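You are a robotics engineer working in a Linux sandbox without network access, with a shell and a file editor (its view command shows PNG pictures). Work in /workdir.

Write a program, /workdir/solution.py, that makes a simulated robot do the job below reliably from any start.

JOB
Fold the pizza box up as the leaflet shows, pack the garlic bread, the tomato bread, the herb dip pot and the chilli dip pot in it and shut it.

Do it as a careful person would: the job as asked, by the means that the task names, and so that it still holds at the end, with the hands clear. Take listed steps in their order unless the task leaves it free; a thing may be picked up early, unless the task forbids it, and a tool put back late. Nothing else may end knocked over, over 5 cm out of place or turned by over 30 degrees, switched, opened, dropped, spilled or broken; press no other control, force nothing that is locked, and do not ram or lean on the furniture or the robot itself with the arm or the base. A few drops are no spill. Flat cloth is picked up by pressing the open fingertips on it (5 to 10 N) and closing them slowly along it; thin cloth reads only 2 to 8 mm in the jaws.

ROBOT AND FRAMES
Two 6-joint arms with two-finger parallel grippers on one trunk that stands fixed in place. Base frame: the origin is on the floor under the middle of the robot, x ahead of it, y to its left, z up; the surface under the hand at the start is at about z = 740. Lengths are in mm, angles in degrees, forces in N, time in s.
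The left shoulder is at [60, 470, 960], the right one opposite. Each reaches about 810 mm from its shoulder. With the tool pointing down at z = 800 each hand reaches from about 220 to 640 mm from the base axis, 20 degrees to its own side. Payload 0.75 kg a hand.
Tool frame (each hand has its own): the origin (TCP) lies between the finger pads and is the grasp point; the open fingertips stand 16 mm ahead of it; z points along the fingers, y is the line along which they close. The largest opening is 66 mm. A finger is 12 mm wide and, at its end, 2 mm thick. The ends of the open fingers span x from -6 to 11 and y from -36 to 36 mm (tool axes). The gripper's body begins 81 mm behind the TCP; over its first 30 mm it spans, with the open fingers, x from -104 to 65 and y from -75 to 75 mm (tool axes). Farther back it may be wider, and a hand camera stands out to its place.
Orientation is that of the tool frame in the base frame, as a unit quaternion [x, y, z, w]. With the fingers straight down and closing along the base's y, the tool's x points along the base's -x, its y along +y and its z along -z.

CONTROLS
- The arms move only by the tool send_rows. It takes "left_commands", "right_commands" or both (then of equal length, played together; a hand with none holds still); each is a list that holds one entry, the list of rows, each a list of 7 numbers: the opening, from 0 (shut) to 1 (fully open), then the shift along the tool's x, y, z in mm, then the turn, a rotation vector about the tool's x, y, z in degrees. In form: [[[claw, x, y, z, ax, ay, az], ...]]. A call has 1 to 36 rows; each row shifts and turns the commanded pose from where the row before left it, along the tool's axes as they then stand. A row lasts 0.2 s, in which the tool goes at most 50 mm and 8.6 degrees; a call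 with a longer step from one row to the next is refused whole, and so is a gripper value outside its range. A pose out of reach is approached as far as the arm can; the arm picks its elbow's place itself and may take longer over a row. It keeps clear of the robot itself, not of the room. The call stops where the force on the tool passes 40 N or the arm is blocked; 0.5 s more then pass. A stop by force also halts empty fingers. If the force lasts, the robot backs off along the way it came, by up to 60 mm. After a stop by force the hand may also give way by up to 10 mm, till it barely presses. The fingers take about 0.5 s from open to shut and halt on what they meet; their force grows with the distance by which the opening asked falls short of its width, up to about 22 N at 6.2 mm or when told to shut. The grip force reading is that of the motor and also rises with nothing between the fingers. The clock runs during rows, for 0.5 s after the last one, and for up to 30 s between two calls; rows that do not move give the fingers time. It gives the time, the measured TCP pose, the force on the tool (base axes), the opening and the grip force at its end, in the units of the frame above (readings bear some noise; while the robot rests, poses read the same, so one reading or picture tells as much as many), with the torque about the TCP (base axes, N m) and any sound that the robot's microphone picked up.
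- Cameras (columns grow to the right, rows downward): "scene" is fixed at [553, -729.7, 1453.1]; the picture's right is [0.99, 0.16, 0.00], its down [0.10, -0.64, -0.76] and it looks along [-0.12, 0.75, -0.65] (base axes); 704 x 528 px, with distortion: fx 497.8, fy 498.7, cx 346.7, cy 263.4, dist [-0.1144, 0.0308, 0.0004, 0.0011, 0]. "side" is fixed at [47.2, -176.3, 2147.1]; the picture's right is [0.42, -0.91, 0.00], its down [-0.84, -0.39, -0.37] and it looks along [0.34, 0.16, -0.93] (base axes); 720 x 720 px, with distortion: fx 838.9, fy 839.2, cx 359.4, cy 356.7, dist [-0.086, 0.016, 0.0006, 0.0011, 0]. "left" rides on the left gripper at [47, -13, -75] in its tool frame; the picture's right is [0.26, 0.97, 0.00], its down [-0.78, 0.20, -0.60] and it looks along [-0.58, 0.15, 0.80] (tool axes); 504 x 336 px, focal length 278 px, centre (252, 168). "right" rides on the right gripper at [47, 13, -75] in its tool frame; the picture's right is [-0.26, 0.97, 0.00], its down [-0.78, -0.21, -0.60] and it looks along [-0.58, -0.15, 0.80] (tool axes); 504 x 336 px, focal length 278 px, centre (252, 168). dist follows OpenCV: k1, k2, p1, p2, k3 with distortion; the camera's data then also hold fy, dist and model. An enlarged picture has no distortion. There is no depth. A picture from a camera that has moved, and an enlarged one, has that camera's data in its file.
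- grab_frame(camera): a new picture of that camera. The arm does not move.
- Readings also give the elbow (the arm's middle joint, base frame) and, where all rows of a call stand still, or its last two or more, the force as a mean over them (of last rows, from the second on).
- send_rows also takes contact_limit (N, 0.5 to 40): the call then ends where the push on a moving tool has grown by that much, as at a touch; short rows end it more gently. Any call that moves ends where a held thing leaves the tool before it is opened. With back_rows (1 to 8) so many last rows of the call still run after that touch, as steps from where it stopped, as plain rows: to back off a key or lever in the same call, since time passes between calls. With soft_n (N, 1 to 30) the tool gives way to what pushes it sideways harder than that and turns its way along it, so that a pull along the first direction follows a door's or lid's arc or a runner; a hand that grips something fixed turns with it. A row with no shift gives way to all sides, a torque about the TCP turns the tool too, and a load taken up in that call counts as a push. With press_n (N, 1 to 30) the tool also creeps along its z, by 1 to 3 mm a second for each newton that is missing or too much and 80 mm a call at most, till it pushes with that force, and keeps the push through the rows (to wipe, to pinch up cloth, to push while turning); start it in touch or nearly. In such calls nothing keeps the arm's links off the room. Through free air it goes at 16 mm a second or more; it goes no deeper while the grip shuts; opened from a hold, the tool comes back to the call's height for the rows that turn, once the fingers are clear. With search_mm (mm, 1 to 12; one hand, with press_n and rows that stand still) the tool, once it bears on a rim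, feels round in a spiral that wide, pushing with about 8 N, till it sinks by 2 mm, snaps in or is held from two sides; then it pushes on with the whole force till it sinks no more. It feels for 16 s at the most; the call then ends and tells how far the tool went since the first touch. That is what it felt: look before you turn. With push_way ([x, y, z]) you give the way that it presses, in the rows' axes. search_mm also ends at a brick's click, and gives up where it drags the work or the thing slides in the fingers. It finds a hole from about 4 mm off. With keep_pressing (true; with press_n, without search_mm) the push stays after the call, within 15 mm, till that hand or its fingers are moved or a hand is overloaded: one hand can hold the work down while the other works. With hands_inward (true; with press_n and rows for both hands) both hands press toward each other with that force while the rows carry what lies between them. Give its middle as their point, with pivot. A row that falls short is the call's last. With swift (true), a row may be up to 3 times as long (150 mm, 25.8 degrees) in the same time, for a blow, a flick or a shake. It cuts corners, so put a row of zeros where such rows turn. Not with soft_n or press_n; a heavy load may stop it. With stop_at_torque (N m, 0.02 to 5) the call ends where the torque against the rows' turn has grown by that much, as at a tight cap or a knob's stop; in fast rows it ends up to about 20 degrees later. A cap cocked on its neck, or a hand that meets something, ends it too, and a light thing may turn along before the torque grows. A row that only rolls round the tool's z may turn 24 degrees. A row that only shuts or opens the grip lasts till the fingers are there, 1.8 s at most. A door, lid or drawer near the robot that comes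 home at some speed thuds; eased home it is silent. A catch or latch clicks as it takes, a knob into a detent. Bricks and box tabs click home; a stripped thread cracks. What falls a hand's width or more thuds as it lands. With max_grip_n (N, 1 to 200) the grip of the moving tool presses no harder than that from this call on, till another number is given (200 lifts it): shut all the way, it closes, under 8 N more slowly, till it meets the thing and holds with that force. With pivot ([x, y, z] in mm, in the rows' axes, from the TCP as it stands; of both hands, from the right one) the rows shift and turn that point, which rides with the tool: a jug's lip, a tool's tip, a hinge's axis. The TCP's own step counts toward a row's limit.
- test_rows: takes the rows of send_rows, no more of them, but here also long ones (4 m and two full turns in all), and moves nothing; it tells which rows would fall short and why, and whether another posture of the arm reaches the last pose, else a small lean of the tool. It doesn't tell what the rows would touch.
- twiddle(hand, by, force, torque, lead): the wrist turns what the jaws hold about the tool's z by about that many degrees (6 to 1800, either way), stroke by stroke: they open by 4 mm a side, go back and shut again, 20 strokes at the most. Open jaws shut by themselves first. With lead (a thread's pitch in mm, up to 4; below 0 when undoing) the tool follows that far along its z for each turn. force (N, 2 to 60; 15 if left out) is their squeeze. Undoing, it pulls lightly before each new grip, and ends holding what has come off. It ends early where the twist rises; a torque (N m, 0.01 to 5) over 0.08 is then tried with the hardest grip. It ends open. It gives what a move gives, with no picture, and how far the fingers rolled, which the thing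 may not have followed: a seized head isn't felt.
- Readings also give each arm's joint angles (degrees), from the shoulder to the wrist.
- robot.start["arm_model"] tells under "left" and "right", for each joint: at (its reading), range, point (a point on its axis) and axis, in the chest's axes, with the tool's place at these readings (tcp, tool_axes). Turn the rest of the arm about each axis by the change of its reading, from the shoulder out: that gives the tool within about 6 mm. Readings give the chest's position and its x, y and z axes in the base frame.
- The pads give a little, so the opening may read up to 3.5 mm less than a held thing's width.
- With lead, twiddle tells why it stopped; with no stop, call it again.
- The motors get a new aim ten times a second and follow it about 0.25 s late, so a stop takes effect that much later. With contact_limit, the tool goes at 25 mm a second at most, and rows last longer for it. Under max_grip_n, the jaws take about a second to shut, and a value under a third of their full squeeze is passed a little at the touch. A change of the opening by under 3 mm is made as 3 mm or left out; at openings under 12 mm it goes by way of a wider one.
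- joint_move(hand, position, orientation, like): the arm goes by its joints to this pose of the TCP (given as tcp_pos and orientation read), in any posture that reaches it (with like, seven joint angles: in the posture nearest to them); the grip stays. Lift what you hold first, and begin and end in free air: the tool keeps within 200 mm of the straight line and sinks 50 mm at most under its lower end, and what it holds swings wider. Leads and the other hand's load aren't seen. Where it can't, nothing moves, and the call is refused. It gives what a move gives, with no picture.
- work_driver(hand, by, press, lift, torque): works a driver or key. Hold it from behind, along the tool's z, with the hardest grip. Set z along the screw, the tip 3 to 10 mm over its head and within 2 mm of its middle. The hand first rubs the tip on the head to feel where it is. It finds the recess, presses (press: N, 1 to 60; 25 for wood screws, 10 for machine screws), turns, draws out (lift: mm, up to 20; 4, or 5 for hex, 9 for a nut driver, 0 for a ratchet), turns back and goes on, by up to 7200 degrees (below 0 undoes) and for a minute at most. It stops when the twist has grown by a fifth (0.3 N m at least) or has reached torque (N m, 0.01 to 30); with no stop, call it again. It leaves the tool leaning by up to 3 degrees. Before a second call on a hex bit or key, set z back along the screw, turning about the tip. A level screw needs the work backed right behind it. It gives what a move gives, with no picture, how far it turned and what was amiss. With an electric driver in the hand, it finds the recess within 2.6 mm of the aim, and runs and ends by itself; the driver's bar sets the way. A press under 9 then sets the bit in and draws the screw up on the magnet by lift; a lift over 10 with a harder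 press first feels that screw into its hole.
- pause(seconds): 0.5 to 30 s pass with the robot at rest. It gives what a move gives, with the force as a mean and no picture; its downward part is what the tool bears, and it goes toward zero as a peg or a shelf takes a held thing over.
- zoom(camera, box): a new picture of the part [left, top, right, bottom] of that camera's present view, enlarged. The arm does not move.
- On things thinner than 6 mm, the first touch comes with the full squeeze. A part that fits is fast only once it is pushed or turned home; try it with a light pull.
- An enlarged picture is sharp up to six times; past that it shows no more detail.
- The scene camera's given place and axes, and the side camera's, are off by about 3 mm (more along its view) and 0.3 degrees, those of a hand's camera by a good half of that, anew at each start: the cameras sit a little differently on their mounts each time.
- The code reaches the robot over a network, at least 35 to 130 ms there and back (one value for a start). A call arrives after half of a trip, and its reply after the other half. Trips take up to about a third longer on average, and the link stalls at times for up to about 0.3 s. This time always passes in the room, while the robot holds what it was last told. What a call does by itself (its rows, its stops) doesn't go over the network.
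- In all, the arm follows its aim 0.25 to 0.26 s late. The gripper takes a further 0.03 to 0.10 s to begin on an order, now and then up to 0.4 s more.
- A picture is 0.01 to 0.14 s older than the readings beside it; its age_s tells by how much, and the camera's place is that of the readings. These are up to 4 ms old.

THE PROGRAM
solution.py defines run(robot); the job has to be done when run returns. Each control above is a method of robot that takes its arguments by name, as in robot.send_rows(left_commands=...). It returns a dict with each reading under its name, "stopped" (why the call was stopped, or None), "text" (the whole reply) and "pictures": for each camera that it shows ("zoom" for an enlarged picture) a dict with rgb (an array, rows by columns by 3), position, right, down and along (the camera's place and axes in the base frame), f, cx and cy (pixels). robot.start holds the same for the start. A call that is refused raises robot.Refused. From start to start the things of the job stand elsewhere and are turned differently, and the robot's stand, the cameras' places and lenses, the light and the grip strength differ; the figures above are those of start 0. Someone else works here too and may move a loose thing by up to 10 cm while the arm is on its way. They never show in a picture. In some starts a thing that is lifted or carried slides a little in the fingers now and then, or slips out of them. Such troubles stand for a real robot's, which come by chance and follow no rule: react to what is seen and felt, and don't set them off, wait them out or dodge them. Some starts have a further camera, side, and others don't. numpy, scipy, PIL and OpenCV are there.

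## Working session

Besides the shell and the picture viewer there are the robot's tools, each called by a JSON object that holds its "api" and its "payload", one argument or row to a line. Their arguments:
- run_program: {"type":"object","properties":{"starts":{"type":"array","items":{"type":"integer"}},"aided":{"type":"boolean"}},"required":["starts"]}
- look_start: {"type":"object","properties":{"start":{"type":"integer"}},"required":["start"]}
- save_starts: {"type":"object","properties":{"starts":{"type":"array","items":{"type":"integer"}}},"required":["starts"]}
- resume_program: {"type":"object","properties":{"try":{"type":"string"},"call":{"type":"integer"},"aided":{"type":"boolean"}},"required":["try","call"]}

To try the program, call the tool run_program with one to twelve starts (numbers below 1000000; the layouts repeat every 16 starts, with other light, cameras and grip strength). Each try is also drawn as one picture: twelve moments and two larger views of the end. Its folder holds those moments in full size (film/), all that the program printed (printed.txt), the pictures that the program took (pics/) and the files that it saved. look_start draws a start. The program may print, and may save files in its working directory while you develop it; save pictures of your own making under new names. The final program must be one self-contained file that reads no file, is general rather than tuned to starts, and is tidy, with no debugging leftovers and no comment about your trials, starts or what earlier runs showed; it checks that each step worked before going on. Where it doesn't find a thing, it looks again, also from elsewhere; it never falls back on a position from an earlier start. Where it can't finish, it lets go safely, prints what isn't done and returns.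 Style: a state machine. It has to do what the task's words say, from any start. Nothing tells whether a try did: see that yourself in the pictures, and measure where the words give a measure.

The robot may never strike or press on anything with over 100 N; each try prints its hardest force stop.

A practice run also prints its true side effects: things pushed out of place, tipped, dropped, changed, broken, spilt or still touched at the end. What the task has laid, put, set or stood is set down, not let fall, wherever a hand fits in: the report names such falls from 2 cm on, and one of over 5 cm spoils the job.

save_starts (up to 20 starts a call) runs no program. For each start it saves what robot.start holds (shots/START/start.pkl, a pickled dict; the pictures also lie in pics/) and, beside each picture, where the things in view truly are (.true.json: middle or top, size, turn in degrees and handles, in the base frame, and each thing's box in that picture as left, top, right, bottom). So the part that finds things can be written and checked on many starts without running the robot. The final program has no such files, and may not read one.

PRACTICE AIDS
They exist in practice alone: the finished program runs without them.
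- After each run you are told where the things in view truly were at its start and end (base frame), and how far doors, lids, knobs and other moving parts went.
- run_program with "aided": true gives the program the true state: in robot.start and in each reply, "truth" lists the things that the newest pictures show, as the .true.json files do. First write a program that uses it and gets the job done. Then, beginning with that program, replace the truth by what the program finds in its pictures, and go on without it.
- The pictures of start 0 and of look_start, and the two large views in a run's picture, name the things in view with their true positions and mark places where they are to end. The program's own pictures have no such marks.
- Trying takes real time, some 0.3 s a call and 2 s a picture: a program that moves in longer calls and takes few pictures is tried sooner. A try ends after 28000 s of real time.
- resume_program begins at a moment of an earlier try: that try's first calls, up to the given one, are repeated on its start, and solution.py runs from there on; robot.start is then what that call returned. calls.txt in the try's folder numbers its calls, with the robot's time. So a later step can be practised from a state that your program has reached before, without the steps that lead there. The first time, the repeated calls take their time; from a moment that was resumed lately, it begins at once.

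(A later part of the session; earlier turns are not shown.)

```bash
cd /workdir; cat src/e_arm.py src/a_geom.py
```

```text
# ---------------------------------------------------------------------- arms

OPEN = 66.0
TIP = vec(3, 0, 14)
NO_PUSH = np.zeros(3)
# A station: place, axes, opening, push, and the longest step and the fewest rows on the way there.
At = namedtuple("At", "p R gap push step rows", defaults=(None, None, None, None, None, 1))
FINGER_EDGES = np.array([
    [(7.2, -33.5, 18.53), (-3.77, -33.5, 19.04), Y], [(8.81, 33.5, 14.93), (-1.34, 33.5, 14.91), -Y],
    [(-3.94, -33.6, 16.75), (-9.79, -35, -5.29), Y], [(-1.85, 33.6, 13.43), (-8.19, 35, -6.59), -Y],
    [(5.89, -35.5, 21.54), (11.73, -42, -1.56), X], [(9.28, 34, 13.21), (16.03, 38, -11.88), X]])
# The hand as balls (place from the fingertips, radius): first the shut fingers, then the body.
HAND_BALLS = np.array([(0, s * y, z, r) for s in (1, -1) for y, z, r in ((2, -4, 5), (4, -20, 9), (7, -42, 15), (9, -68, 22))]
                      + [(2, -55, -104, 24), (2, 0, -104, 25), (2, 55, -104, 24), (47, 0, -100, 27),
                         (-50, 0, -135, 27), (-97, 0, -135, 29), (0, 0, -150, 35), (0, 0, -205, 40)], float)
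FINGERS = 8
RADII = np.r_[HAND_BALLS[:, 3], [36] * 5]


class Arm:
    """One arm. Its poses are those of the point midway between the fingertips, as they truly stand."""

    def __init__(self, rig, name):
        self.rig, self.name = rig, name
        self.side = 1 if name == "left" else -1
        self.shoulder = vec(*rig.reading["chest position"]) + rig.reading["arm_model"][name]["point"][1]
        self.error = np.zeros(len(ERROR_SPREAD))
        self.mount = np.zeros(3)
        self.aim = self.lead = self.joints()
        self.sent = self.read_pose()
        self.heading, self.trim = np.zeros(6), np.zeros(6)
        self.gap, self.push = OPEN, NO_PUSH

    def read(self, what):
        return np.array(self.rig.reading[f"{self.name}_{what}"], float)

    def width(self):
        return float(self.read("gripper_width"))

    def read_pose(self):
        return self.read("tcp_pos"), Rotation.from_quat(self.read("orientation")).as_matrix()

    def joints(self):
        rough = np.radians(np.delete(self.read("joint angles"), 2)) * MIRROR[self.name]
        fine = inverse(self.shoulder, *self.read_pose(), rough)
        return fine if fine is not None and np.abs(fine - rough).max() < 0.02 else rough

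    def pose_at(self, q):
        p, R = forward(self.shoulder, q, self.error)
        return p + R @ TIP, R

    def pose(self):
        return self.pose_at(self.joints())

    def aimed(self):
        return self.pose_at(self.aim)

    def balls(self, q, gap):
        """The middles of the balls that stand for hand and forearm."""
        elbow, wrist, tcp, R, _ = links(self.shoulder, q, self.error)
        hand = HAND_BALLS[:, :3] + TIP
        hand[:FINGERS, 1] += np.sign(hand[:FINGERS, 1]) * gap / 2
        return np.r_[tcp + hand @ R.T, wrist + np.outer([0.2, 0.4, 0.6, 0.8, 1], elbow - wrist)]

    def solve(self, p, R, like=None, rounds=3):
        """The joint readings at which the fingertips stand at a pose, or None if there are none."""
        offsets = np.radians(self.error[:6])
        q = vec(0, 0, 0, 0, 1, 0) if like is None else like
        tcp, flange = p - R @ TIP, R @ from_rotvec(self.error[18:]).T
        for i in range(rounds):
            tcp = tcp + p - self.pose_at(q)[0] if i else tcp
            q = inverse(self.shoulder, tcp, flange, q + offsets)
            if q is None:
                return None
            q = q - offsets
        return q if np.all(q > LOW + 0.03) and np.all(q < HIGH - 0.03) else None

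    def command_for(self, q, push=NO_PUSH):
        """The pose to ask for so that the joints come to q in spite of weight and friction."""
        give = give_way(self.shoulder, q, push)
        lead = q + give
        self.heading = np.where(np.abs(lead - self.lead) > 2e-4, np.sign(lead - self.lead), self.heading)
        self.heading[1:3] = np.where(np.abs(give) > 0.003, np.sign(give), self.heading)[1:3]
        self.aim, self.lead, self.push = q, lead, push
        sag, friction = sag_and_friction(self.shoulder, q)
        return forward(self.shoulder, lead - sag + friction * self.heading + self.trim)

    def rows_to(self, q, gap, push):
        p, R = self.command_for(q, push)
        p0, R0 = self.sent
        w = rotvec(R0.T @ R)
        n = int(max(np.linalg.norm(p - p0) / 49, np.linalg.norm(w) / 8.5)) + 1
        self.sent, self.gap = (p, R), gap
        return [[float(np.clip(gap / OPEN, 0, 1)), *((R0 @ from_rotvec(w * i / n)).T @ (p - p0) / n).tolist(),
                 *(w / n).tolist()] for i in range(n)]

    def line(self, way, step=25, start=None):
        """Joint readings, openings and pushes along straight lines through a list of stations."""
        (q, gap, push), path = start or (self.aim, self.gap, self.push), []
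        p0, R0 = self.pose_at(q)
        for station in way:
            p, R, end_gap, end_push = (old if new is None else new for old, new in zip((p0, R0, gap, push), station))
            w = rotvec(R0.T @ R)
            n = int(max(np.linalg.norm(p - p0) / (station.step or step), np.linalg.norm(w) / 6,
                        np.linalg.norm(end_push - push) / 8, station.rows - 1)) + 1
            for t in np.arange(1, n + 1) / n:
                q = self.solve(p0 + t * (p - p0), R0 @ from_rotvec(t * w), q)
                if q is None:
                    raise Trouble(f"the {self.name} arm cannot reach {np.round(p)}")
                path.append((q, gap + t * (end_gap - gap), push + t * (end_push - push)))
            p0, R0, gap, push = p, R, end_gap, end_push
        return path

    def sweep(self, start, q, gap, pace=1.0):
        """The same along a straight line in the joints."""
        poses = [self.pose_at(start + t * (q - start)) for t in np.linspace(0, 1, 9)]
        length = sum(max(np.linalg.norm(b[0] - a[0]) / 36, np.linalg.norm(rotvec(a[1].T @ b[1])) / 7)
                     for a, b in zip(poses, poses[1:]))
        n = int(length / pace) + 2
        return [(start + t * (q - start), gap, NO_PUSH) for t in np.arange(1, n + 1) / n]

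    def move(self, *way, step=25, **options):
        self.rig.play({self: self.line(way, step)}, **options)

    def grip(self, gap, rows=1, **options):
        self.rig.play({self: [(self.aim, gap, self.push)] * rows}, **options)

    def leave(self, gap=None, up=60, **options):
        """Stops pushing, sets the opening and goes straight up."""
        self.move(At(gap=gap, push=NO_PUSH, rows=3), At(self.aimed()[0] + up * Z), **options)

    def settle(self, within=0.8):
        """Takes out what is left between the aim and the readings. The hand must be free."""
        for _ in range(3):
            miss = self.aim - self.joints()
            if np.linalg.norm(self.pose()[0] - self.aimed()[0]) < within:
                break
            matters = np.abs(miss) > np.radians([0.04, 0.04, 0.06, 0.12, 0.12, 0.5])
            self.heading = np.where(matters, np.sign(miss), self.heading)
            self.trim = np.clip(self.trim + 0.8 * miss * matters, -0.012, 0.012)
            self.grip(self.gap)

    def is_astray(self):
        """Whether a free hand stands somewhere else than it was sent."""
        (p, R), (aim, aimed_axes) = self.pose(), self.aimed()
        return np.linalg.norm(p - aim) > 15 or np.linalg.norm(rotvec(R @ aimed_axes.T)) > 3.5

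    def resync(self):
        """After a stop the commanded pose is not known: sets it anew where the hand stands."""
        self.aim = self.lead = self.joints()
        self.heading, self.trim = np.zeros(6), np.zeros(6)
        self.sent = p, R = self.command_for(self.aim)
        try:
            self.rig.call("joint_move", hand=self.name, position=p.tolist(),
                          orientation=Rotation.from_matrix(R).as_quat().tolist(),
                          like=np.insert(np.degrees(self.aim * MIRROR[self.name]), 2, 0).tolist())
        except self.rig.robot.Refused:
            self.sent = self.read_pose()

    def shot(self):
        """A picture from the hand's camera, with the camera's place in the tool's frame, and the joints."""
        view = View(self.rig.call("grab_frame", camera=self.name)["pictures"][self.name])
        p, R = self.read_pose()
        view.doubt = vec(0.4, 0.4, 1.2)
        return view.placed(R.T @ (view.p - p), R.T @ view.R), self.joints()

    def in_room(self, view, q):
        p, R = forward(self.shoulder, q, self.error)
        return view.placed(p + R @ (view.p + self.mount), R @ view.R)

    def view(self):
        return self.in_room(*self.shot())

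    def find_mount(self, views):
        """Measures where the camera sits from the outline of the open fingers in its pictures."""
        mirror = vec(1, self.side, 1)
        t = np.linspace(0.12, 0.88, 10)[:, None]
        P = np.concatenate([a + t * (b - a) for a, b, _ in FINGER_EDGES]) * mirror
        along = np.repeat([unit(b - a) for a, b, _ in FINGER_EDGES], len(t), 0) * mirror
        out = np.repeat(FINGER_EDGES[:, 2], len(t), 0) * mirror
        bright = np.percentile([v.rgb.max(-1) for v in views], 70, axis=0).astype(np.float32)
        dark = -cv2.GaussianBlur(bright, (0, 0), 0.7)
        view = views[0].placed(np.mean([v.p for v in views], 0), views[0].R)
        x = np.zeros(3)
        for reach in (18, 10, 5, 3):
            q, n = view.placed(view.p + x, view.R).normals(P, along, out)
            offset, found = steepest(*falls(dark, np.zeros(dark.shape), q, n, reach), 15)
            hits = q + offset[:, None] * n
            for _ in range(4):
                r, J = jacobian(lambda x: ((view.placed(view.p + x, view.R).project(P) - hits) * n).sum(1), x)
                w = found / (1 + (4 * r / reach)**2)
                x = x - np.linalg.solve(J.T @ (J * w[:, None]) + 0.05 * np.eye(3), J.T @ (w * r))
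        self.mount = x

    def calibrate(self, shots, blank):
        """Fits the arm's build errors to pictures of the flat blank. Returns how many pictures agree."""
        self.find_mount([view for view, _ in shots])
        for reaches, spread in (((45, 32, 22, 14, 8, 5, 3), (12, 5)), ((20, 12, 6, 3), (8, 2.5)), ((6, 3, 3), (6, 1.5))):
            sightings = []
            for view, q in shots:
                tcp, R = forward(self.shoulder, q, self.error)
                x, information, count = fit_camera(self.in_room(view, q), blank, tcp, reaches, spread)
                if count > 28:
                    doubt = np.linalg.inv(information + 1e-4 * np.eye(6)) + np.diag(np.repeat([0.35, 0.1], 3)**2)
                    weight = np.linalg.cholesky(np.linalg.inv(doubt)).T
                    sightings.append((q, tcp + x[:3], from_rotvec(x[3:]) @ R, weight))
            if not sightings:
                return 0

            def misfit(e):
                poses = [forward(self.shoulder, q, e) for q, *_ in sightings]
                return np.concatenate([weight @ np.r_[p - tcp, rotvec(R @ seen.T)]
                                       for (p, R), (_, tcp, seen, weight) in zip(poses, sightings)] + [e / ERROR_SPREAD])

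            fit = least_squares(misfit, self.error, loss="soft_l1", max_nfev=25)
            self.error = fit.x
        misses = np.linalg.norm(fit.fun[:6 * len(sightings)].reshape(-1, 6), axis=1)
        DEBUG(self.name, "calib", misses, self.error, self.mount)
        return int((misses < 5).sum())


def fit_camera(view, box, about, reaches, spread):
    """Shifts and turns a camera about a point till the box's outline fits its picture.

    Returns the correction, its information matrix and how many edge points fit."""
    x, prior = np.zeros(6), np.diag(1 / np.repeat(spread, 3)**2)
    for reach in reaches:
        seen = view.moved(x, about)
        edges = box.edges(seen)
        offset, found = find_edges(seen, edges, reach)
        found &= edges.outer
        P, n, hits = edges.P[found], edges.n[found], (edges.q + offset[:, None] * edges.n)[found]
        for _ in range(4):
            r, J = jacobian(lambda x: ((view.moved(x, about).project(P) - hits) * n).sum(1), x)
            w = 1 / (1 + (6 * r / reach)**2)**2 / (0.17 * reach)**2
            information = J.T @ (J * w[:, None])
            x = x - np.linalg.solve(information + prior, J.T @ (w * r) + prior @ x)
    return x, information, int((np.abs(r) < 0.8).sum())


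class Rig:
    """The robot: its newest readings and its two arms."""

    def __init__(self, robot):
        self.robot, self.reading = robot, robot.start
        self.clicks = 0
        self.left, self.right = self.arms = [Arm(self, name) for name in HANDS]

    def call(self, control, **arguments):
        reply = getattr(self.robot, control)(**arguments)
        if "left_tcp_pos" in reply:
            self.reading = reply
        lines = reply["text"].split("\n")
        self.clicks += sum(line.count("click") for line in lines if line.startswith("heard"))
        cut_short = reply.get("stopped") or "".join(line for line in lines if "out of reach" in line)
        if cut_short and control != "joint_move":
            for arm in self.arms:
                arm.gap = arm.gap if arm.gap == 0 else arm.width()
                arm.resync()
            raise Stopped(cut_short)
        return reply

    def wait(self, seconds):
        self.call("pause", seconds=seconds)

    def play(self, paths, **options):
        """Plays joint paths of one arm or both."""
        rows = {arm: [] for arm in paths}
        for i in range(max(map(len, paths.values()))):
            parts = {arm: arm.rows_to(*path[min(i, len(path) - 1)]) for arm, path in paths.items()}
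            for arm, part in parts.items():
                rows[arm] += part + [[part[-1][0]] + [0.0] * 6] * (max(map(len, parts.values())) - len(part))
        for i in range(0, max(map(len, rows.values())), 36):
            self.call("send_rows", **{f"{arm.name}_commands": [r[i:i + 36]] for arm, r in rows.items()}, **options)


"""Folds a pizza box from its blank, packs two breads and two dip pots in it and shuts it."""
import math
from collections import Counter, namedtuple
from contextlib import suppress

import cv2
import numpy as np
from scipy.ndimage import distance_transform_edt, map_coordinates
from scipy.optimize import least_squares
from scipy.spatial.distance import cdist
from scipy.spatial.transform import Rotation

TABLE = 740.0
X, Y, Z = np.eye(3)
HANDS = ("left", "right")


class Trouble(Exception):
    """A move has not gone as planned."""


class Stopped(Trouble):
    """The robot has cut a move short."""


class NoRoom(Trouble):
    """A move cannot be made wherever the box is put."""


# ------------------------------------------------------------------ geometry

def vec(*a):
    return np.array(a, float)


def unit(v):
    v = np.asarray(v, float)
    return v / np.linalg.norm(v)


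def sin(deg):
    return math.sin(math.radians(deg))


def cos(deg):
    return math.cos(math.radians(deg))


def cross(a, b):
    return vec(a[1] * b[2] - a[2] * b[1], a[2] * b[0] - a[0] * b[2], a[0] * b[1] - a[1] * b[0])


def turn(axis, deg):
    return cv2.Rodrigues(unit(axis) * math.radians(deg))[0]


def rotvec(R):
    return np.degrees(Rotation.from_matrix(R).as_rotvec())


def from_rotvec(w):
    return cv2.Rodrigues(np.radians(w))[0]


def rx(a):
    c, s = math.cos(a), math.sin(a)
    return np.array([[1, 0, 0], [0, c, -s], [0, s, c]])


def ry(a):
    c, s = math.cos(a), math.sin(a)
    return np.array([[c, 0, s], [0, 1, 0], [-s, 0, c]])


def rz(a):
    c, s = math.cos(a), math.sin(a)
    return np.array([[c, -s, 0], [s, c, 0], [0, 0, 1]])


def axes(housing, lean=None):
    """The tool's axes with the fingers down and its motor housing toward a level direction.

    With `lean`, the wrist leans toward that vector by as many degrees as it is long."""
    R = np.column_stack([-housing, cross(Z, housing), -Z])
    if lean is not None and np.any(lean):
        R = turn(cross(Z, lean), np.linalg.norm(lean)) @ R
    return R


def jacobian(f, x, step=0.01):
    r = f(x)
    return r, np.column_stack([(f(x + step * e) - r) / step for e in np.eye(len(x))])


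# ---------------------------------------------------------------- kinematics

MIRROR = {"left": vec(-1, 1, 1, -1, 1, -1), "right": np.ones(6)}
LOW = np.radians([-175, -104, 2, -175, -105, -175])
HIGH = np.radians([175, 70, 178, 175, 126, 175])
UPPER, FORE, HAND = vec(60, 0, 300), 300.0, 199.8
FLANGE = np.array([[0, 0, 1], [0, 1, 0], [-1, 0, 0.0]])
ERROR_SPREAD = np.r_[1.5, 0.7, 0.7, 4, 2, 4, 5, 5, 3, 4, 2, 2, 1, 1, 1, 2, 2, 2, 0.2, 0.2, 0.2]
STIFFNESS = vec(2.0, 4.6, 4.0, 1.65, 2.2, 0.5)
NO_ERROR = np.zeros(len(ERROR_SPREAD))


def links(shoulder, q, e=NO_ERROR):
    """Elbow, wrist, TCP, tool axes and joint axes of an arm whose build is off by e."""
    q = q + np.radians(e[:6])
    r1 = rz(q[0])
    r2 = r1 @ ry(q[1])
    r3 = r2 @ ry(q[2] - math.pi / 2)
    r4 = r3 @ rx(q[3])
    r5 = r4 @ ry(q[4])
    r6 = r5 @ rx(q[5])
    elbow = shoulder + e[6:9] + r1[:, 0] * e[9] + r2 @ UPPER + r2[:, 2] * e[10]
    wrist = elbow + r3[:, 0] * (FORE + e[11]) + r4 @ e[12:15]
    R = r6 @ FLANGE
    tcp = wrist + R[:, 2] * HAND + R @ e[15:18]
    if e is not NO_ERROR:
        R = R @ from_rotvec(e[18:])
    return elbow, wrist, tcp, R, np.array([Z, r2[:, 1], r3[:, 1], r4[:, 0], r5[:, 1], r6[:, 0]])


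def forward(shoulder, q, e=NO_ERROR):
    return links(shoulder, q, e)[2:4]


def inverse(shoulder, p, R, like):
    """The joint angles of a pose with the wrist set as in `like`, or None if it is out of reach."""
    w = p - HAND * R[:, 2] - shoulder
    out = math.hypot(w[0], w[1])
    d, upper, bend = math.hypot(out, w[2]), np.linalg.norm(UPPER), math.atan2(UPPER[0], UPPER[2])
    if not 100 < d < upper + FORE - 0.1:
        return None
    q1 = math.atan2(w[1], w[0])
    q2 = math.atan2(out, w[2]) - math.acos((upper**2 + d * d - FORE**2) / (2 * upper * d)) - bend
    q3 = math.pi - math.acos((upper**2 + FORE**2 - d * d) / (2 * upper * FORE)) + bend
    M = (rz(q1) @ ry(q2 + q3 - math.pi / 2)).T @ R @ FLANGE.T
    q = vec(q1, q2, q3, math.atan2(M[1, 0], -M[2, 0]), math.acos(max(-1, min(1, M[0, 0]))),
            math.atan2(M[0, 1], M[0, 2]))
    if like[4] < 0:
        q[3:] = q[3] - math.copysign(math.pi, q[3]), -q[4], q[5] + math.pi
    q[5] += 2 * math.pi * round((like[5] - q[5]) / (2 * math.pi))
    return q


def give_way(shoulder, q, force):
    """How far each joint's aim has to lie beyond it for the fingertips to push with a force."""
    elbow, wrist, tcp, R, axes = links(shoulder, q)
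    levers = (tcp + 16 * R[:, 2] - np.array([shoulder, shoulder, elbow, wrist, wrist, wrist])) / 1000
    return np.radians((np.cross(levers, force) * axes).sum(1) / STIFFNESS)


def sag_and_friction(shoulder, q):
    """How far each joint gives way to the arm's weight, and half of its dead band."""
    elbow, wrist, tcp, R, axes = links(shoulder, q)
    arms = np.array([elbow - shoulder, wrist - elbow, tcp - wrist, 100 * R[:, 0]]) / 1000
    give = np.array([[0, 0, 0, 0], [3.35, 2.05, 0.88, 0], [0, 1.58, 0.65, 0],
                     [0, 0, 2.47, -0.91], [0, 0, 1.85, -1.07], [0, 0, 0, 0]])
    sag = (np.cross(give @ arms, -Z) * axes).sum(1)
    return np.radians(sag), np.radians([0.26, 0.13 + 0.51 * abs(sag[1]), 0.45, 0.17, 0.15, 0.3])
```

```bash
cd /workdir; cat src/g_fold.py
```

```text
# ------------------------------------------------------------------- folding

# Where on its crease each panel is worked, and how far it reaches from there.
CREASES = {"near wall": (vec(-91.5, 30, 1.5), 48), "far wall": (vec(91.5, 30, 1.5), 48),
           "near wing": (vec(-87.2, -282, 1.5), 39.8), "far wing": (vec(87.2, -282, 1.5), 39.8),
           "inner wall": (vec(0, 151.3, 1.5), 47.4), "flap": (vec(0, -327.5, 1.5), 38.3)}
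# The least angle for each. The wings have to clear the side walls, while the flap has to stay springy.
LID_EDGES = {"far wing": 89, "near wing": 89, "flap": 62}


def heading(angle, out=Y):
    """The way along a panel that has risen from `out` by an angle, and the way out of its outer face."""
    return out * cos(angle) + Z * sin(angle), out * sin(angle) - Z * cos(angle)


def on_inner_wall(wall, slope, r, off):
    """A point r along the inner wall and `off` outside it, given the slopes of front wall and inner wall."""
    along, outside = heading(slope)
    return vec(0, 96.3, 1.5) + 47.7 * heading(wall)[0] + 7 * heading((wall + slope) / 2)[0] + r * along + off * outside


def on_lid(wall, lid, s, off=0):
    """A point s along the lid and `off` outside it, given the angles of back wall and lid."""
    along, outside = heading(wall + lid, -Y)
    return vec(0, -96.5, 1.5) + 48 * heading(wall, -Y)[0] + s * along + off * outside


class Folder(Worker):
    """The ways of folding card."""

    def pry(self, arm, name, hold=None):
        """Lifts a flat panel a little: one finger presses behind its crease, the other levers its edge up."""
        (crease, length), out = CREASES[name], PANELS[name][1]

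        def lever(R, roll, width):
            T = turn(cross(out, Z), roll)
            return At(crease + (length - 61.5) * out + 1.5 * Z + corner_lift(R) + T @ out * width / 2, T @ R)

        def way(R):
            over = lever(R, -2.6, OPEN)
            return [over, lever(R, 22, 58), lever(R, 44, 40), over._replace(p=over.p + 60 * Z, gap=OPEN)]

        R = self.prepare(on_box(arm, across(out), way), hold)
        start = lever(R, -4, OPEN)
        self.go(arm, At(start.p + 7 * Z, start.R))
        arm.settle()
        self.unsure[name] = (20, 10)
        with suppress(Stopped):
            self.go(arm, At(start.p + 1.5 * Z, step=4), At(push=-21 * Z))
            for roll in np.arange(-3.4, 0.5, 0.6):
                if arm.read("wrist_torque") @ self.box.B @ cross(out, Z) < -0.3:
                    break
                self.go(arm, lever(R, roll, OPEN))
            self.go(arm, At(push=-21 * Z - 4.5 * out))
            arm.grip(0, max_grip_n=17)
            DEBUG_W(arm)
            behind, rolls = np.clip(arm.width() - length, 0, 26), np.linspace(3.5, 44.5, 8)
            widths = [behind * cos(roll) + math.sqrt(length**2 - (behind * sin(roll))**2) for roll in rolls]
            arm.gap = min(widths[-1] - 3, widths[0] - 8)
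            self.go(arm, *(lever(R, roll, width)._replace(push=-21 * Z - 4.5 * out * (roll < 20))
                           for roll, width in zip(rolls, widths)), At(push=-14 * Z, rows=5))
            DEBUG_W(arm)
        DEBUG_W(arm, True)
        p, rolled = arm.aimed()
        arm.move(At(gap=min(arm.width() + 7, OPEN), push=-4 * Z, rows=4), At(push=NO_PUSH), At(p - 12 * rolled[:, 2], rows=3),
                 *self.box.place(way(R)[-1:]), max_grip_n=200)

    def bend(self, arm, name, past, seconds, rest, hold=None, deepest=26):
        """Pinches a raised panel, stands it up and rolls it `past` the upright for some seconds."""
        (crease, length), out = CREASES[name], PANELS[name][1]

        def pinched(R, angle, roll=0):
            along, outside = heading(angle, out)
            depth = min(deepest, length * sin(max(self.box[name], 14)) - 4.5)
            width = (depth * cos(angle) + CARD) / sin(angle)
            T = turn(cross(out, Z), roll)
            p = length * along + 1.5 * outside - out * width / 2 - depth * Z
            return At(crease + T @ p, T @ R, min(width + 22, OPEN))

        def way(R):
            return [pinched(R, max(self.box[name], 14))] + [pinched(R, 90, roll) for roll in (0, past / 2, past)]

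        R = self.prepare(on_box(arm, across(out), way), hold)
        self.go(arm, way(R)[0])
        arm.settle(1.5)
        self.unsure[name] = (rest, 14)
        arm.grip(0, max_grip_n=200)
        rising = [pinched(R, angle) for angle in np.linspace(max(self.box[name], 14), 90, 8)[1:]]
        rolling = [pinched(R, 90, roll) for roll in np.linspace(0, past, 2 + past // 7)]
        self.go(arm, *(s._replace(gap=0, push=-3 * Z) for s in rising + rolling))
        DEBUG_W(arm, True)
        if seconds:
            self.rig.wait(seconds)
        self.go(arm, *(s._replace(gap=0) for s in rolling[-2::-1]))
        arm.leave(40)

    def press_over(self, arm, name, end, hold):
        """Presses a panel that stands about half way over on to its parent, so that it rests a little past upright."""
        (crease, length), out = CREASES[name], PANELS[name][1]

        def pressing(R, angle, share=1.0):
            along, outside = heading(angle, out)
            return At(crease + (length - 9) * along + 2.5 * outside - 25.5 * out, R, 50, -share * max(angle - 80, 0) * 0.16 * outside)

        def behind(R):
            edge = length * cos(min(self.box[name], 80)) + 8
            return At(crease + (edge - 25.5) * out + max((length - 7) * sin(self.box[name]) - 7, 8) * Z, R, 50)

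        R = self.prepare(on_box(arm, across(out), lambda R: [behind(R), pressing(R, 90), pressing(R, end)]), hold)
        self.unsure[name] = (0.66 * end - 10, 12)
        self.go(arm, behind(R))
        self.go(arm, *(pressing(R, angle) for angle in np.linspace(80, end, 10)), step=6)
        DEBUG_MISS(self, arm)
        self.rig.wait(8)
        self.go(arm, *(pressing(R, angle, 0.5) for angle in np.linspace(end, 70, 8)[1:]))
        arm.leave()

    def ear_move(self, arm, name):
        """Pinching an ear from above and turning the hand about its crease."""
        out, ahead = SIDES[name.split()[0]] * X, PANELS[name][1]

        def turned(posture, angle, gap=None):
            flip, lean, tilt = posture
            T = turn(cross(out, ahead), angle)
            R = turn(Y, -tilt) @ turn(X, lean) @ T @ axes(flip * ahead)
            slack, inward = 6 + 30 * abs(R[2, 1]), T @ -out
            p = (91.5 + 28.5 * cos(self.box[PANELS[name][0]])) * out + 93.2 * ahead + 30 * Z + 44 * T @ ahead + inward * (slack - 3) / 4 + 16 * R[:, 2]
            return At(p, R, gap or slack, inward * angle / 100)

        options = [(0.6 * abs(lean) + tilt, (flip, lean * -arm.side, tilt))
                   for flip in (1, -1) for lean in (0, 8, 16, 24, 30, -10) for tilt in (0, 8)]
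        return on_box(arm, options, lambda posture: [turned(posture, min(self.box[name], 0), 30)] + [
            turned(posture, angle) for angle in (30, 60, 90, 120, 152)]), turned

    def turn_ear(self, arm, name, hold):
        move, turned = self.ear_move(arm, name)
        posture = self.prepare(move, hold, inset=72)
        start, wall = min(self.box[name], 90), PANELS[name][0]
        self.go(arm, turned(posture, start, 30)._replace(push=NO_PUSH))
        arm.settle(1.5)
        self.unsure.update({name: (88, 20), wall: (self.box[wall] - 3, 6)})
        self.go(arm, turned(posture, start)._replace(rows=2), *(turned(posture, a) for a in np.linspace(start, 152, 16)[1:]))
        self.rig.wait(7)
        self.go(arm, *(turned(posture, angle) for angle in np.linspace(152, 90, 5)[1:]))
        arm.leave(24)

    def lift_front(self):
        """Pinches the inner wall's edge and draws the front wall up by it."""
        arm = self.left

        def pinched(R, wall, slope, width):
            depth = on_inner_wall(*first(), 47.7, 1.5)[2] - 8
            return At(on_inner_wall(wall, slope, 47.7, 1.5) - Y * width / 2 - min(depth, 14) * Z, R, 0)

        def first():
            wall = self.box["front wall"]
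            return wall, max(wall + self.box["wall top"] + self.box["inner wall"], 14)

        def way(R):
            wall, slope = first()
            width = (min(on_inner_wall(wall, slope, 47.7, 1.5)[2] - 8, 14) * cos(slope) + CARD) / sin(slope)
            return [pinched(R, wall, slope, width)._replace(gap=min(width + 20, OPEN))] + [
                pinched(R, *stage) for stage in ((20, 45, 10), (45, 70, 6), (70, 90, 3), (88, 105, 3)) if stage[0] > wall]

        R = self.prepare(on_box(arm, across(Y), way), "floor from behind", 80, self.locking_moves())
        self.go(arm, way(R)[0])
        arm.settle(1.5)
        self.unsure.update({"front wall": (50, 15), "wall top": (9, 3), "inner wall": (15, 8)})
        arm.grip(0, max_grip_n=200)
        self.go(arm, *way(R)[1:], step=6)
        DEBUG_W(arm, True)
        self.rig.wait(5)
        self.go(arm, pinched(R, 65, 80, 3), step=8)
        arm.leave(OPEN, 40)

    def locking_moves(self):
        """The left hand squeezing the double wall, and the right one lying across its top."""
        def lying(posture):
            lean, spin = posture
            R = turn(Z, spin) @ axes(Y, -lean * Y)
            return [At(vec(-55, 102, 58) + away, R, 0) for away in (vec(0, -100, 62), 14 * Z, 0)]

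        return [on_box(self.left, [(0, axes(X)), (5, axes(-X))], lambda R: [At(vec(0, 150, 90), R), At(vec(0, 90, 16), R)]),
                on_box(self.right, [(abs(lean - 72) / 2 - spin / 3, (lean, spin)) for lean in (72, 67)
                                    for spin in (0, -12, -24)], lying, TOUCHING)]

    def roll_front(self):
        """Rolls the inner wall over the ears into the box and leaves the double wall squeezed."""
        arm, (squeezing, lying) = self.left, self.locking_moves()

        def pushing(R, wall, slope, gap=None, force=0, tilt=15, clear=0):
            if slope <= 105:
                tip = on_inner_wall(wall, slope, 47.7, 1.5) + vec(0, 9 + clear, -12)
            else:
                slack = 4 * max(sin(slope), 0) + 3 * np.clip((230 - slope) / 40, 0, 1)
                tip = on_inner_wall(wall, slope, 38, 2.5) + (slack + clear) * Y
            gap = gap or min(OPEN, (101 - tip[1]) / cos(tilt))
            return At(tip + heading(-tilt)[0] * gap / 2, turn(X, -tilt) @ R, gap, -force * heading(slope)[1])

        def way(R):
            wall = self.box["front wall"]
            slope = min(wall + self.box["wall top"] + self.box["inner wall"], 180)
            stages = [(65, 85, 50, 1), (75, 105, 50, 1), (84, 120, 60, 2), (87, 135, 66, 2), (88, 150, 66, 2),
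                      (88, 165, 66, 3), (88, 180, 66, 4), (88, 195, 56, 4), (88, 210, None, 5), (88, 225, None, 5, 8),
                      (89, 240, None, 5, 0)]
            return [pushing(R, wall, slope, 50 if slope < 105 else OPEN, clear=clear) for clear in (10, 0)] + [
                pushing(R, *stage) for stage in stages if stage[1] > slope + 3]

        R = self.prepare(on_box(arm, squeezing.options, way, TOUCHING), "floor from behind", 80, [lying], 50)
        self.unsure.update({"front wall": (80, 15), "wall top": (50, 25), "inner wall": (50, 25)})
        self.go(arm, way(R)[0])
        self.go(arm, *way(R)[1:], step=6)
        DEBUG_TELL(self, "rolled", arm)
        self.squeeze_front(R)

    def squeeze_front(self, R):
        """Squeezes the double wall. The hand rolls meanwhile, which lifts the tabs over the floor to their slots."""
        arm = self.left

        def squeezing(tilt, width, rows=4):
            return At(vec(0, 98, 49) + turn(X, tilt) @ vec(0, -width / 2, -30), turn(X, tilt) @ R, 0, 3 * Y, rows=rows)

        for _ in range(3):
            gap = arm.width() + 12
            tip = vec(0, ((arm.pose()[0] - self.box.origin) @ self.box.V) - arm.width() / 2 + 2, 16)
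            self.go(arm, At(tip + heading(14)[0] * gap / 2, turn(X, 14) @ R, gap, 4 * Y, rows=4))
            self.go(arm, squeezing(14, 26, 5), At(rows=2), squeezing(9, 19), squeezing(4, 14), squeezing(0, 11),
                    squeezing(-5, 9), At(rows=2), squeezing(0, 9)._replace(push=NO_PUSH), At(rows=2))
            DEBUG_TELL(self, "squeezed", arm)
            if 4 < arm.width() < 11:
                return
        raise Trouble("the inner wall has not gone in")

    def press_tabs_home(self):
        """With the double wall in the left hand, the right one presses on its top. Tells whether the tabs clicked."""
        left, right, lying = self.left, self.right, self.locking_moves()[1]
        clicks = self.rig.clicks
        left.grip(0, 3, max_grip_n=12)
        self.release()
        far, near, down = lying.way(self.posture_for(lying), self.box)
        right.move(At(right.aimed()[0] - 80 * self.box.V + 30 * Z))
        self.swing(right, far)
        right.move(near)
        right.settle()
        right.move(down._replace(step=3), At(push=-16 * Z, rows=4))
        for force in (24, 32):
            if right.read("contact_force")[2] < 29:
                right.move(At(push=-force * Z, rows=3), At(rows=2))
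        DEBUG_TELL(self, 'pressed', right)
        left.grip(0, 3, max_grip_n=200)
        left.grip(14, 4)
        DEBUG_TELL(self, 'opened', right)
        right.move(At(push=NO_PUSH), near, far)
        left.leave(50)
        self.unsure.update({"front wall": (88, 4), "wall top": (80, 6), "inner wall": (100, 20)})
        return self.rig.clicks > clicks

    def press_down(self, spot, out, gap, force, seconds, inset=80):
        """Presses on a place of the box with the tips of the left hand."""
        arm = self.left
        R = self.prepare(on_box(arm, across(out, (0, 8, 16)), lambda R: [At(spot + corner_lift(R), R, gap)]), inset=inset)
        self.go(arm, At(spot + corner_lift(R) + 12 * Z), At(spot + corner_lift(R), step=4), At(push=-force * Z, rows=3))
        DEBUG_MISS(self, arm)
        self.rig.wait(seconds)
        arm.leave()

    def lift_lid(self):
        """Takes the flap, draws back wall and lid upright, and lays them back for the work on wings and flap."""
        arm = self.right

        def holding(R, wall, lid, pull=0):
            return At(on_lid(wall, lid, 183) + 28 * heading(60, -Y)[0], turn(X, 30) @ R, 0, pull * heading(wall + lid, -Y)[0])

        def way(R):
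            edge = on_lid(0, 0, 183) + 38.3 * heading(max(self.box["flap"], 16), -Y)[0]
            return [At(edge + vec(0, 7, -8), turn(X, 20) @ R, 28)] + [
                holding(R, *stage) for stage in ((0, 0), (20, 3, 2), (40, 5, 5), (62, 8, 9), (82, 10, 12))]

        R = self.prepare(on_box(arm, across(Y, (0, 8, 16)), way, TOUCHING), "floor from the front")
        stations = way(R)
        self.go(arm, stations[0])
        arm.settle(1.5)
        self.unsure.update({"flap": (20, 15)})
        arm.grip(0, max_grip_n=200)
        self.go(arm, stations[1], step=6)
        self.pinch(arm, "the flap")
        self.unsure.update({"back wall": (20, 20), "lid": (0, 10)})
        self.go(arm, *stations[2:], step=12)
        DEBUG_SNAP(self, "lid up")
        self.pinch(arm, "the flap")
        self.go(arm, *(holding(R, *stage) for stage in ((62, 8, 4), (40, 5, 3), (20, 3, 3), (0, 0, 3))), step=12)
        arm.move(At(push=-5 * Z))
        self.unsure = {"flap": (25, 15)}
        self.hold("lid")
        arm.leave(30)

    def prop_lid(self):
        """Lifts the lid by its near wing, so that it stays far enough off the table for a hand to get under it."""
        arm = self.right

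        def holding(R, wall, lid, pull=0):
            return At(on_lid(wall, lid, 105, -20) - 83 * X, turn(X, 18 - 0.68 * (wall + lid)) @ turn(Y, 8) @ R, 0,
                      pull * heading(wall + lid, -Y)[0])

        def way(R):
            wall = self.box["back wall"]
            return [holding(R, wall, self.box["lid"])._replace(gap=30)] + [
                holding(R, *stage) for stage in ((22, 3, 3), (42, 5, 7), (66, 6, 10)) if stage[0] > wall]

        R = self.prepare(on_box(arm, across(X, (0,)), way, TOUCHING), "floor from the front")
        self.go(arm, way(R)[0])
        self.pinch(arm, "the wing")
        self.unsure.update({"back wall": (20, 12), "lid": (0, 6), "flap": (self.box["flap"] - 3, 5)})
        self.go(arm, *way(R)[1:], step=10)
        DEBUG_SNAP(self, "propping")
        self.rig.wait(8)
        self.go(arm, holding(R, 48, 4, 3), holding(R, 32, 1), step=10)
        DEBUG_SNAP(self, "lowered")
        arm.leave(30)

    def closing_moves(self):
        """The right hand pushing the lid up and over from below, and the left one keeping the box in place."""
        def pushing(wall, lid, s, lean, gap, force=0):
            return At(on_lid(wall, lid, s, 2.5) - heading(lean)[0] * gap / 2, turn(X, lean) @ axes(X), gap, force * Y)

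        def under(_):
            wall = min(self.box["back wall"] + self.box["lid"], 40)
            stages = [(18, 1, 165, 64, 0), (28, 4, 165, 68, 0), (45, 10, 150, 70, 0), (58, 15, 115, 72, 20),
                      (68, 17, 80, 72, 50, 1), (78, 18, 60, 72, 66, 3), (90, 18, 57, 72, 66, 5)]
            first = pushing(max(wall - 5, 4), 0, 168, np.interp(wall, [9, 18], [50, 66]), 0)
            return [At(first.p + vec(0, -50, 60), turn(X, 50) @ axes(X), 0), At(first.p + vec(0, -38, 3), first.R, 0),
                    first] + [pushing(*stage) for stage in stages if stage[0] > wall]

        def over(_):
            return [pushing(*stage) for stage in ((90, 38, 54, 62, 66, 6), (90, 55, 52, 50, 66, 6), (90, 66, 54, 42, 66, 3))]

        def stopping(R):
            return [At(vec(0, 93, 27), R, 28)] + [
                At(vec(0, 98.5, z) + heading(180 - lean)[0] * gap / 2, turn(X, -lean) @ R, gap, -force * Y)
                for lean, gap, z, force in ((0, 26, 32, 3), (20, 40, 34, 5), (40, 50, 36, 5), (60, 40, 36, 5), (60, 28, 36, 5))]

        return (on_box(self.left, across(Y, (0,)), stopping, TOUCHING),
                on_box(self.right, [(0, None)], under, TOUCHING), on_box(self.right, [(0, None)], over, TOUCHING))

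    def bring_lid_over(self):
        """Pushes the back wall up and the lid over till its wings have entered the box."""
        left, right, (stopping, under, over) = self.left, self.right, self.closing_moves()
        R = self.prepare(stopping, inset=100, also=(under, over))
        pinching, *stop = stopping.way(R, self.box)
        left.move(pinching)
        self.pinch(left, "the front wall", 5)
        left.move(At(push=-6 * Z))
        high, low, *rising = under.way(None, self.box)
        self.swing(right, high, 130)
        right.move(low)
        self.unsure.update({"back wall": (50, 25), "lid": (20, 20)})
        right.move(*rising, step=8)
        DEBUG_SNAP(self, "wall up")
        left.move(stop[0]._replace(rows=4), *stop[1:])
        for station in over.way(None, self.box):
            self.rig.play({right: right.line([station], 8), left: left.line([At(push=-station.push)])})
        away = At(stop[-1].p + 36 * self.box.V + 10 * Z, push=NO_PUSH)
        self.rig.play({right: right.line([At(push=NO_PUSH)]), left: left.line([away])})
        DEBUG_SNAP(self, "ajar")
        self.box = self.box.folded({"back wall": 89, "lid": 62})
        self.unsure.update({"back wall": (89, 3), "lid": (62, 10)})

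    def tucking_move(self):
        """One finger on the lid takes it down while the other tucks the flap in behind the front wall."""
        def forked(R, slope, s, lean, gap, back=0, down=0):
            tip = on_lid(89, 91 - slope, s, 2)
            return At(tip + heading(-lean)[0] * gap / 2, turn(X, -lean) @ R, gap, -back * Y - down * Z)

        def way(R):
            slope = max(180 - self.box["back wall"] - self.box["lid"], 15)
            s = np.interp(self.box["flap"], [35, 70], [174, 159])
            return [forked(R, *stage) for stage in (
                (slope + 4, s, 20, 60), ((slope + 15) / 2, s, 20, 58), (15, s, 20, 56), (15, 153, 27, 46, 1),
                (14, 147, 34, 36, 2), (8, 146, 38, 34, 2, 1), (7, 149, 12, 44, 0, 1), (6, 149, 8, OPEN, 0, 2),
                (0, 149, 8, OPEN, 0, 5))]

        return on_box(self.left, across(Y, (0, 8)), way, TOUCHING)

    def back_up_lid(self):
        """Puts the right hand behind a lid that stands ajar, so that the box cannot slide away."""
        behind = self.closing_moves()[2].way(None, self.box)[-1]._replace(push=NO_PUSH)
        self.swing(self.right, behind._replace(p=behind.p + self.box.B @ vec(0, -50, 40)))
        self.unsure.update({"back wall": (88, 4), "lid": (max(self.box["lid"], 60), 10)})
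        self.right.move(behind, step=8)

    def press_lid_shut(self):
        """Shuts the lid. The flap springs against the inner wall and holds it down."""
        arm, move = self.left, self.tucking_move()
        posture = self.hover(move, 40)
        if self.box["back wall"] + self.box["lid"] < 138:
            self.unsure.update({"back wall": (60, 25), "lid": (35, 20), "near wing": (90, 12), "far wing": (90, 12)})
            raise Trouble("the wings have not entered the box")
        stations = move.way(posture, self.box)
        self.unsure.update({"back wall": (87, 4), "lid": (90, 15), "flap": (85, 15)})
        arm.move(*(station._replace(rows=5) for station in stations[:6]), step=5)
        DEBUG_TELL(self, "tuck", arm, (0, 60, 60), 110)
        arm.move(*(station._replace(rows=4) for station in stations[6:]), At(push=-7 * Z, rows=3), step=5)
        self.rig.wait(8)
        self.right.move(At(self.right.aimed()[0] + self.box.B @ vec(0, -40, 40), push=NO_PUSH))
        arm.move(At(push=NO_PUSH, rows=3), At(arm.aimed()[0] + 120 * Z), step=8)
        DEBUG_SNAP(self, "let go")
```

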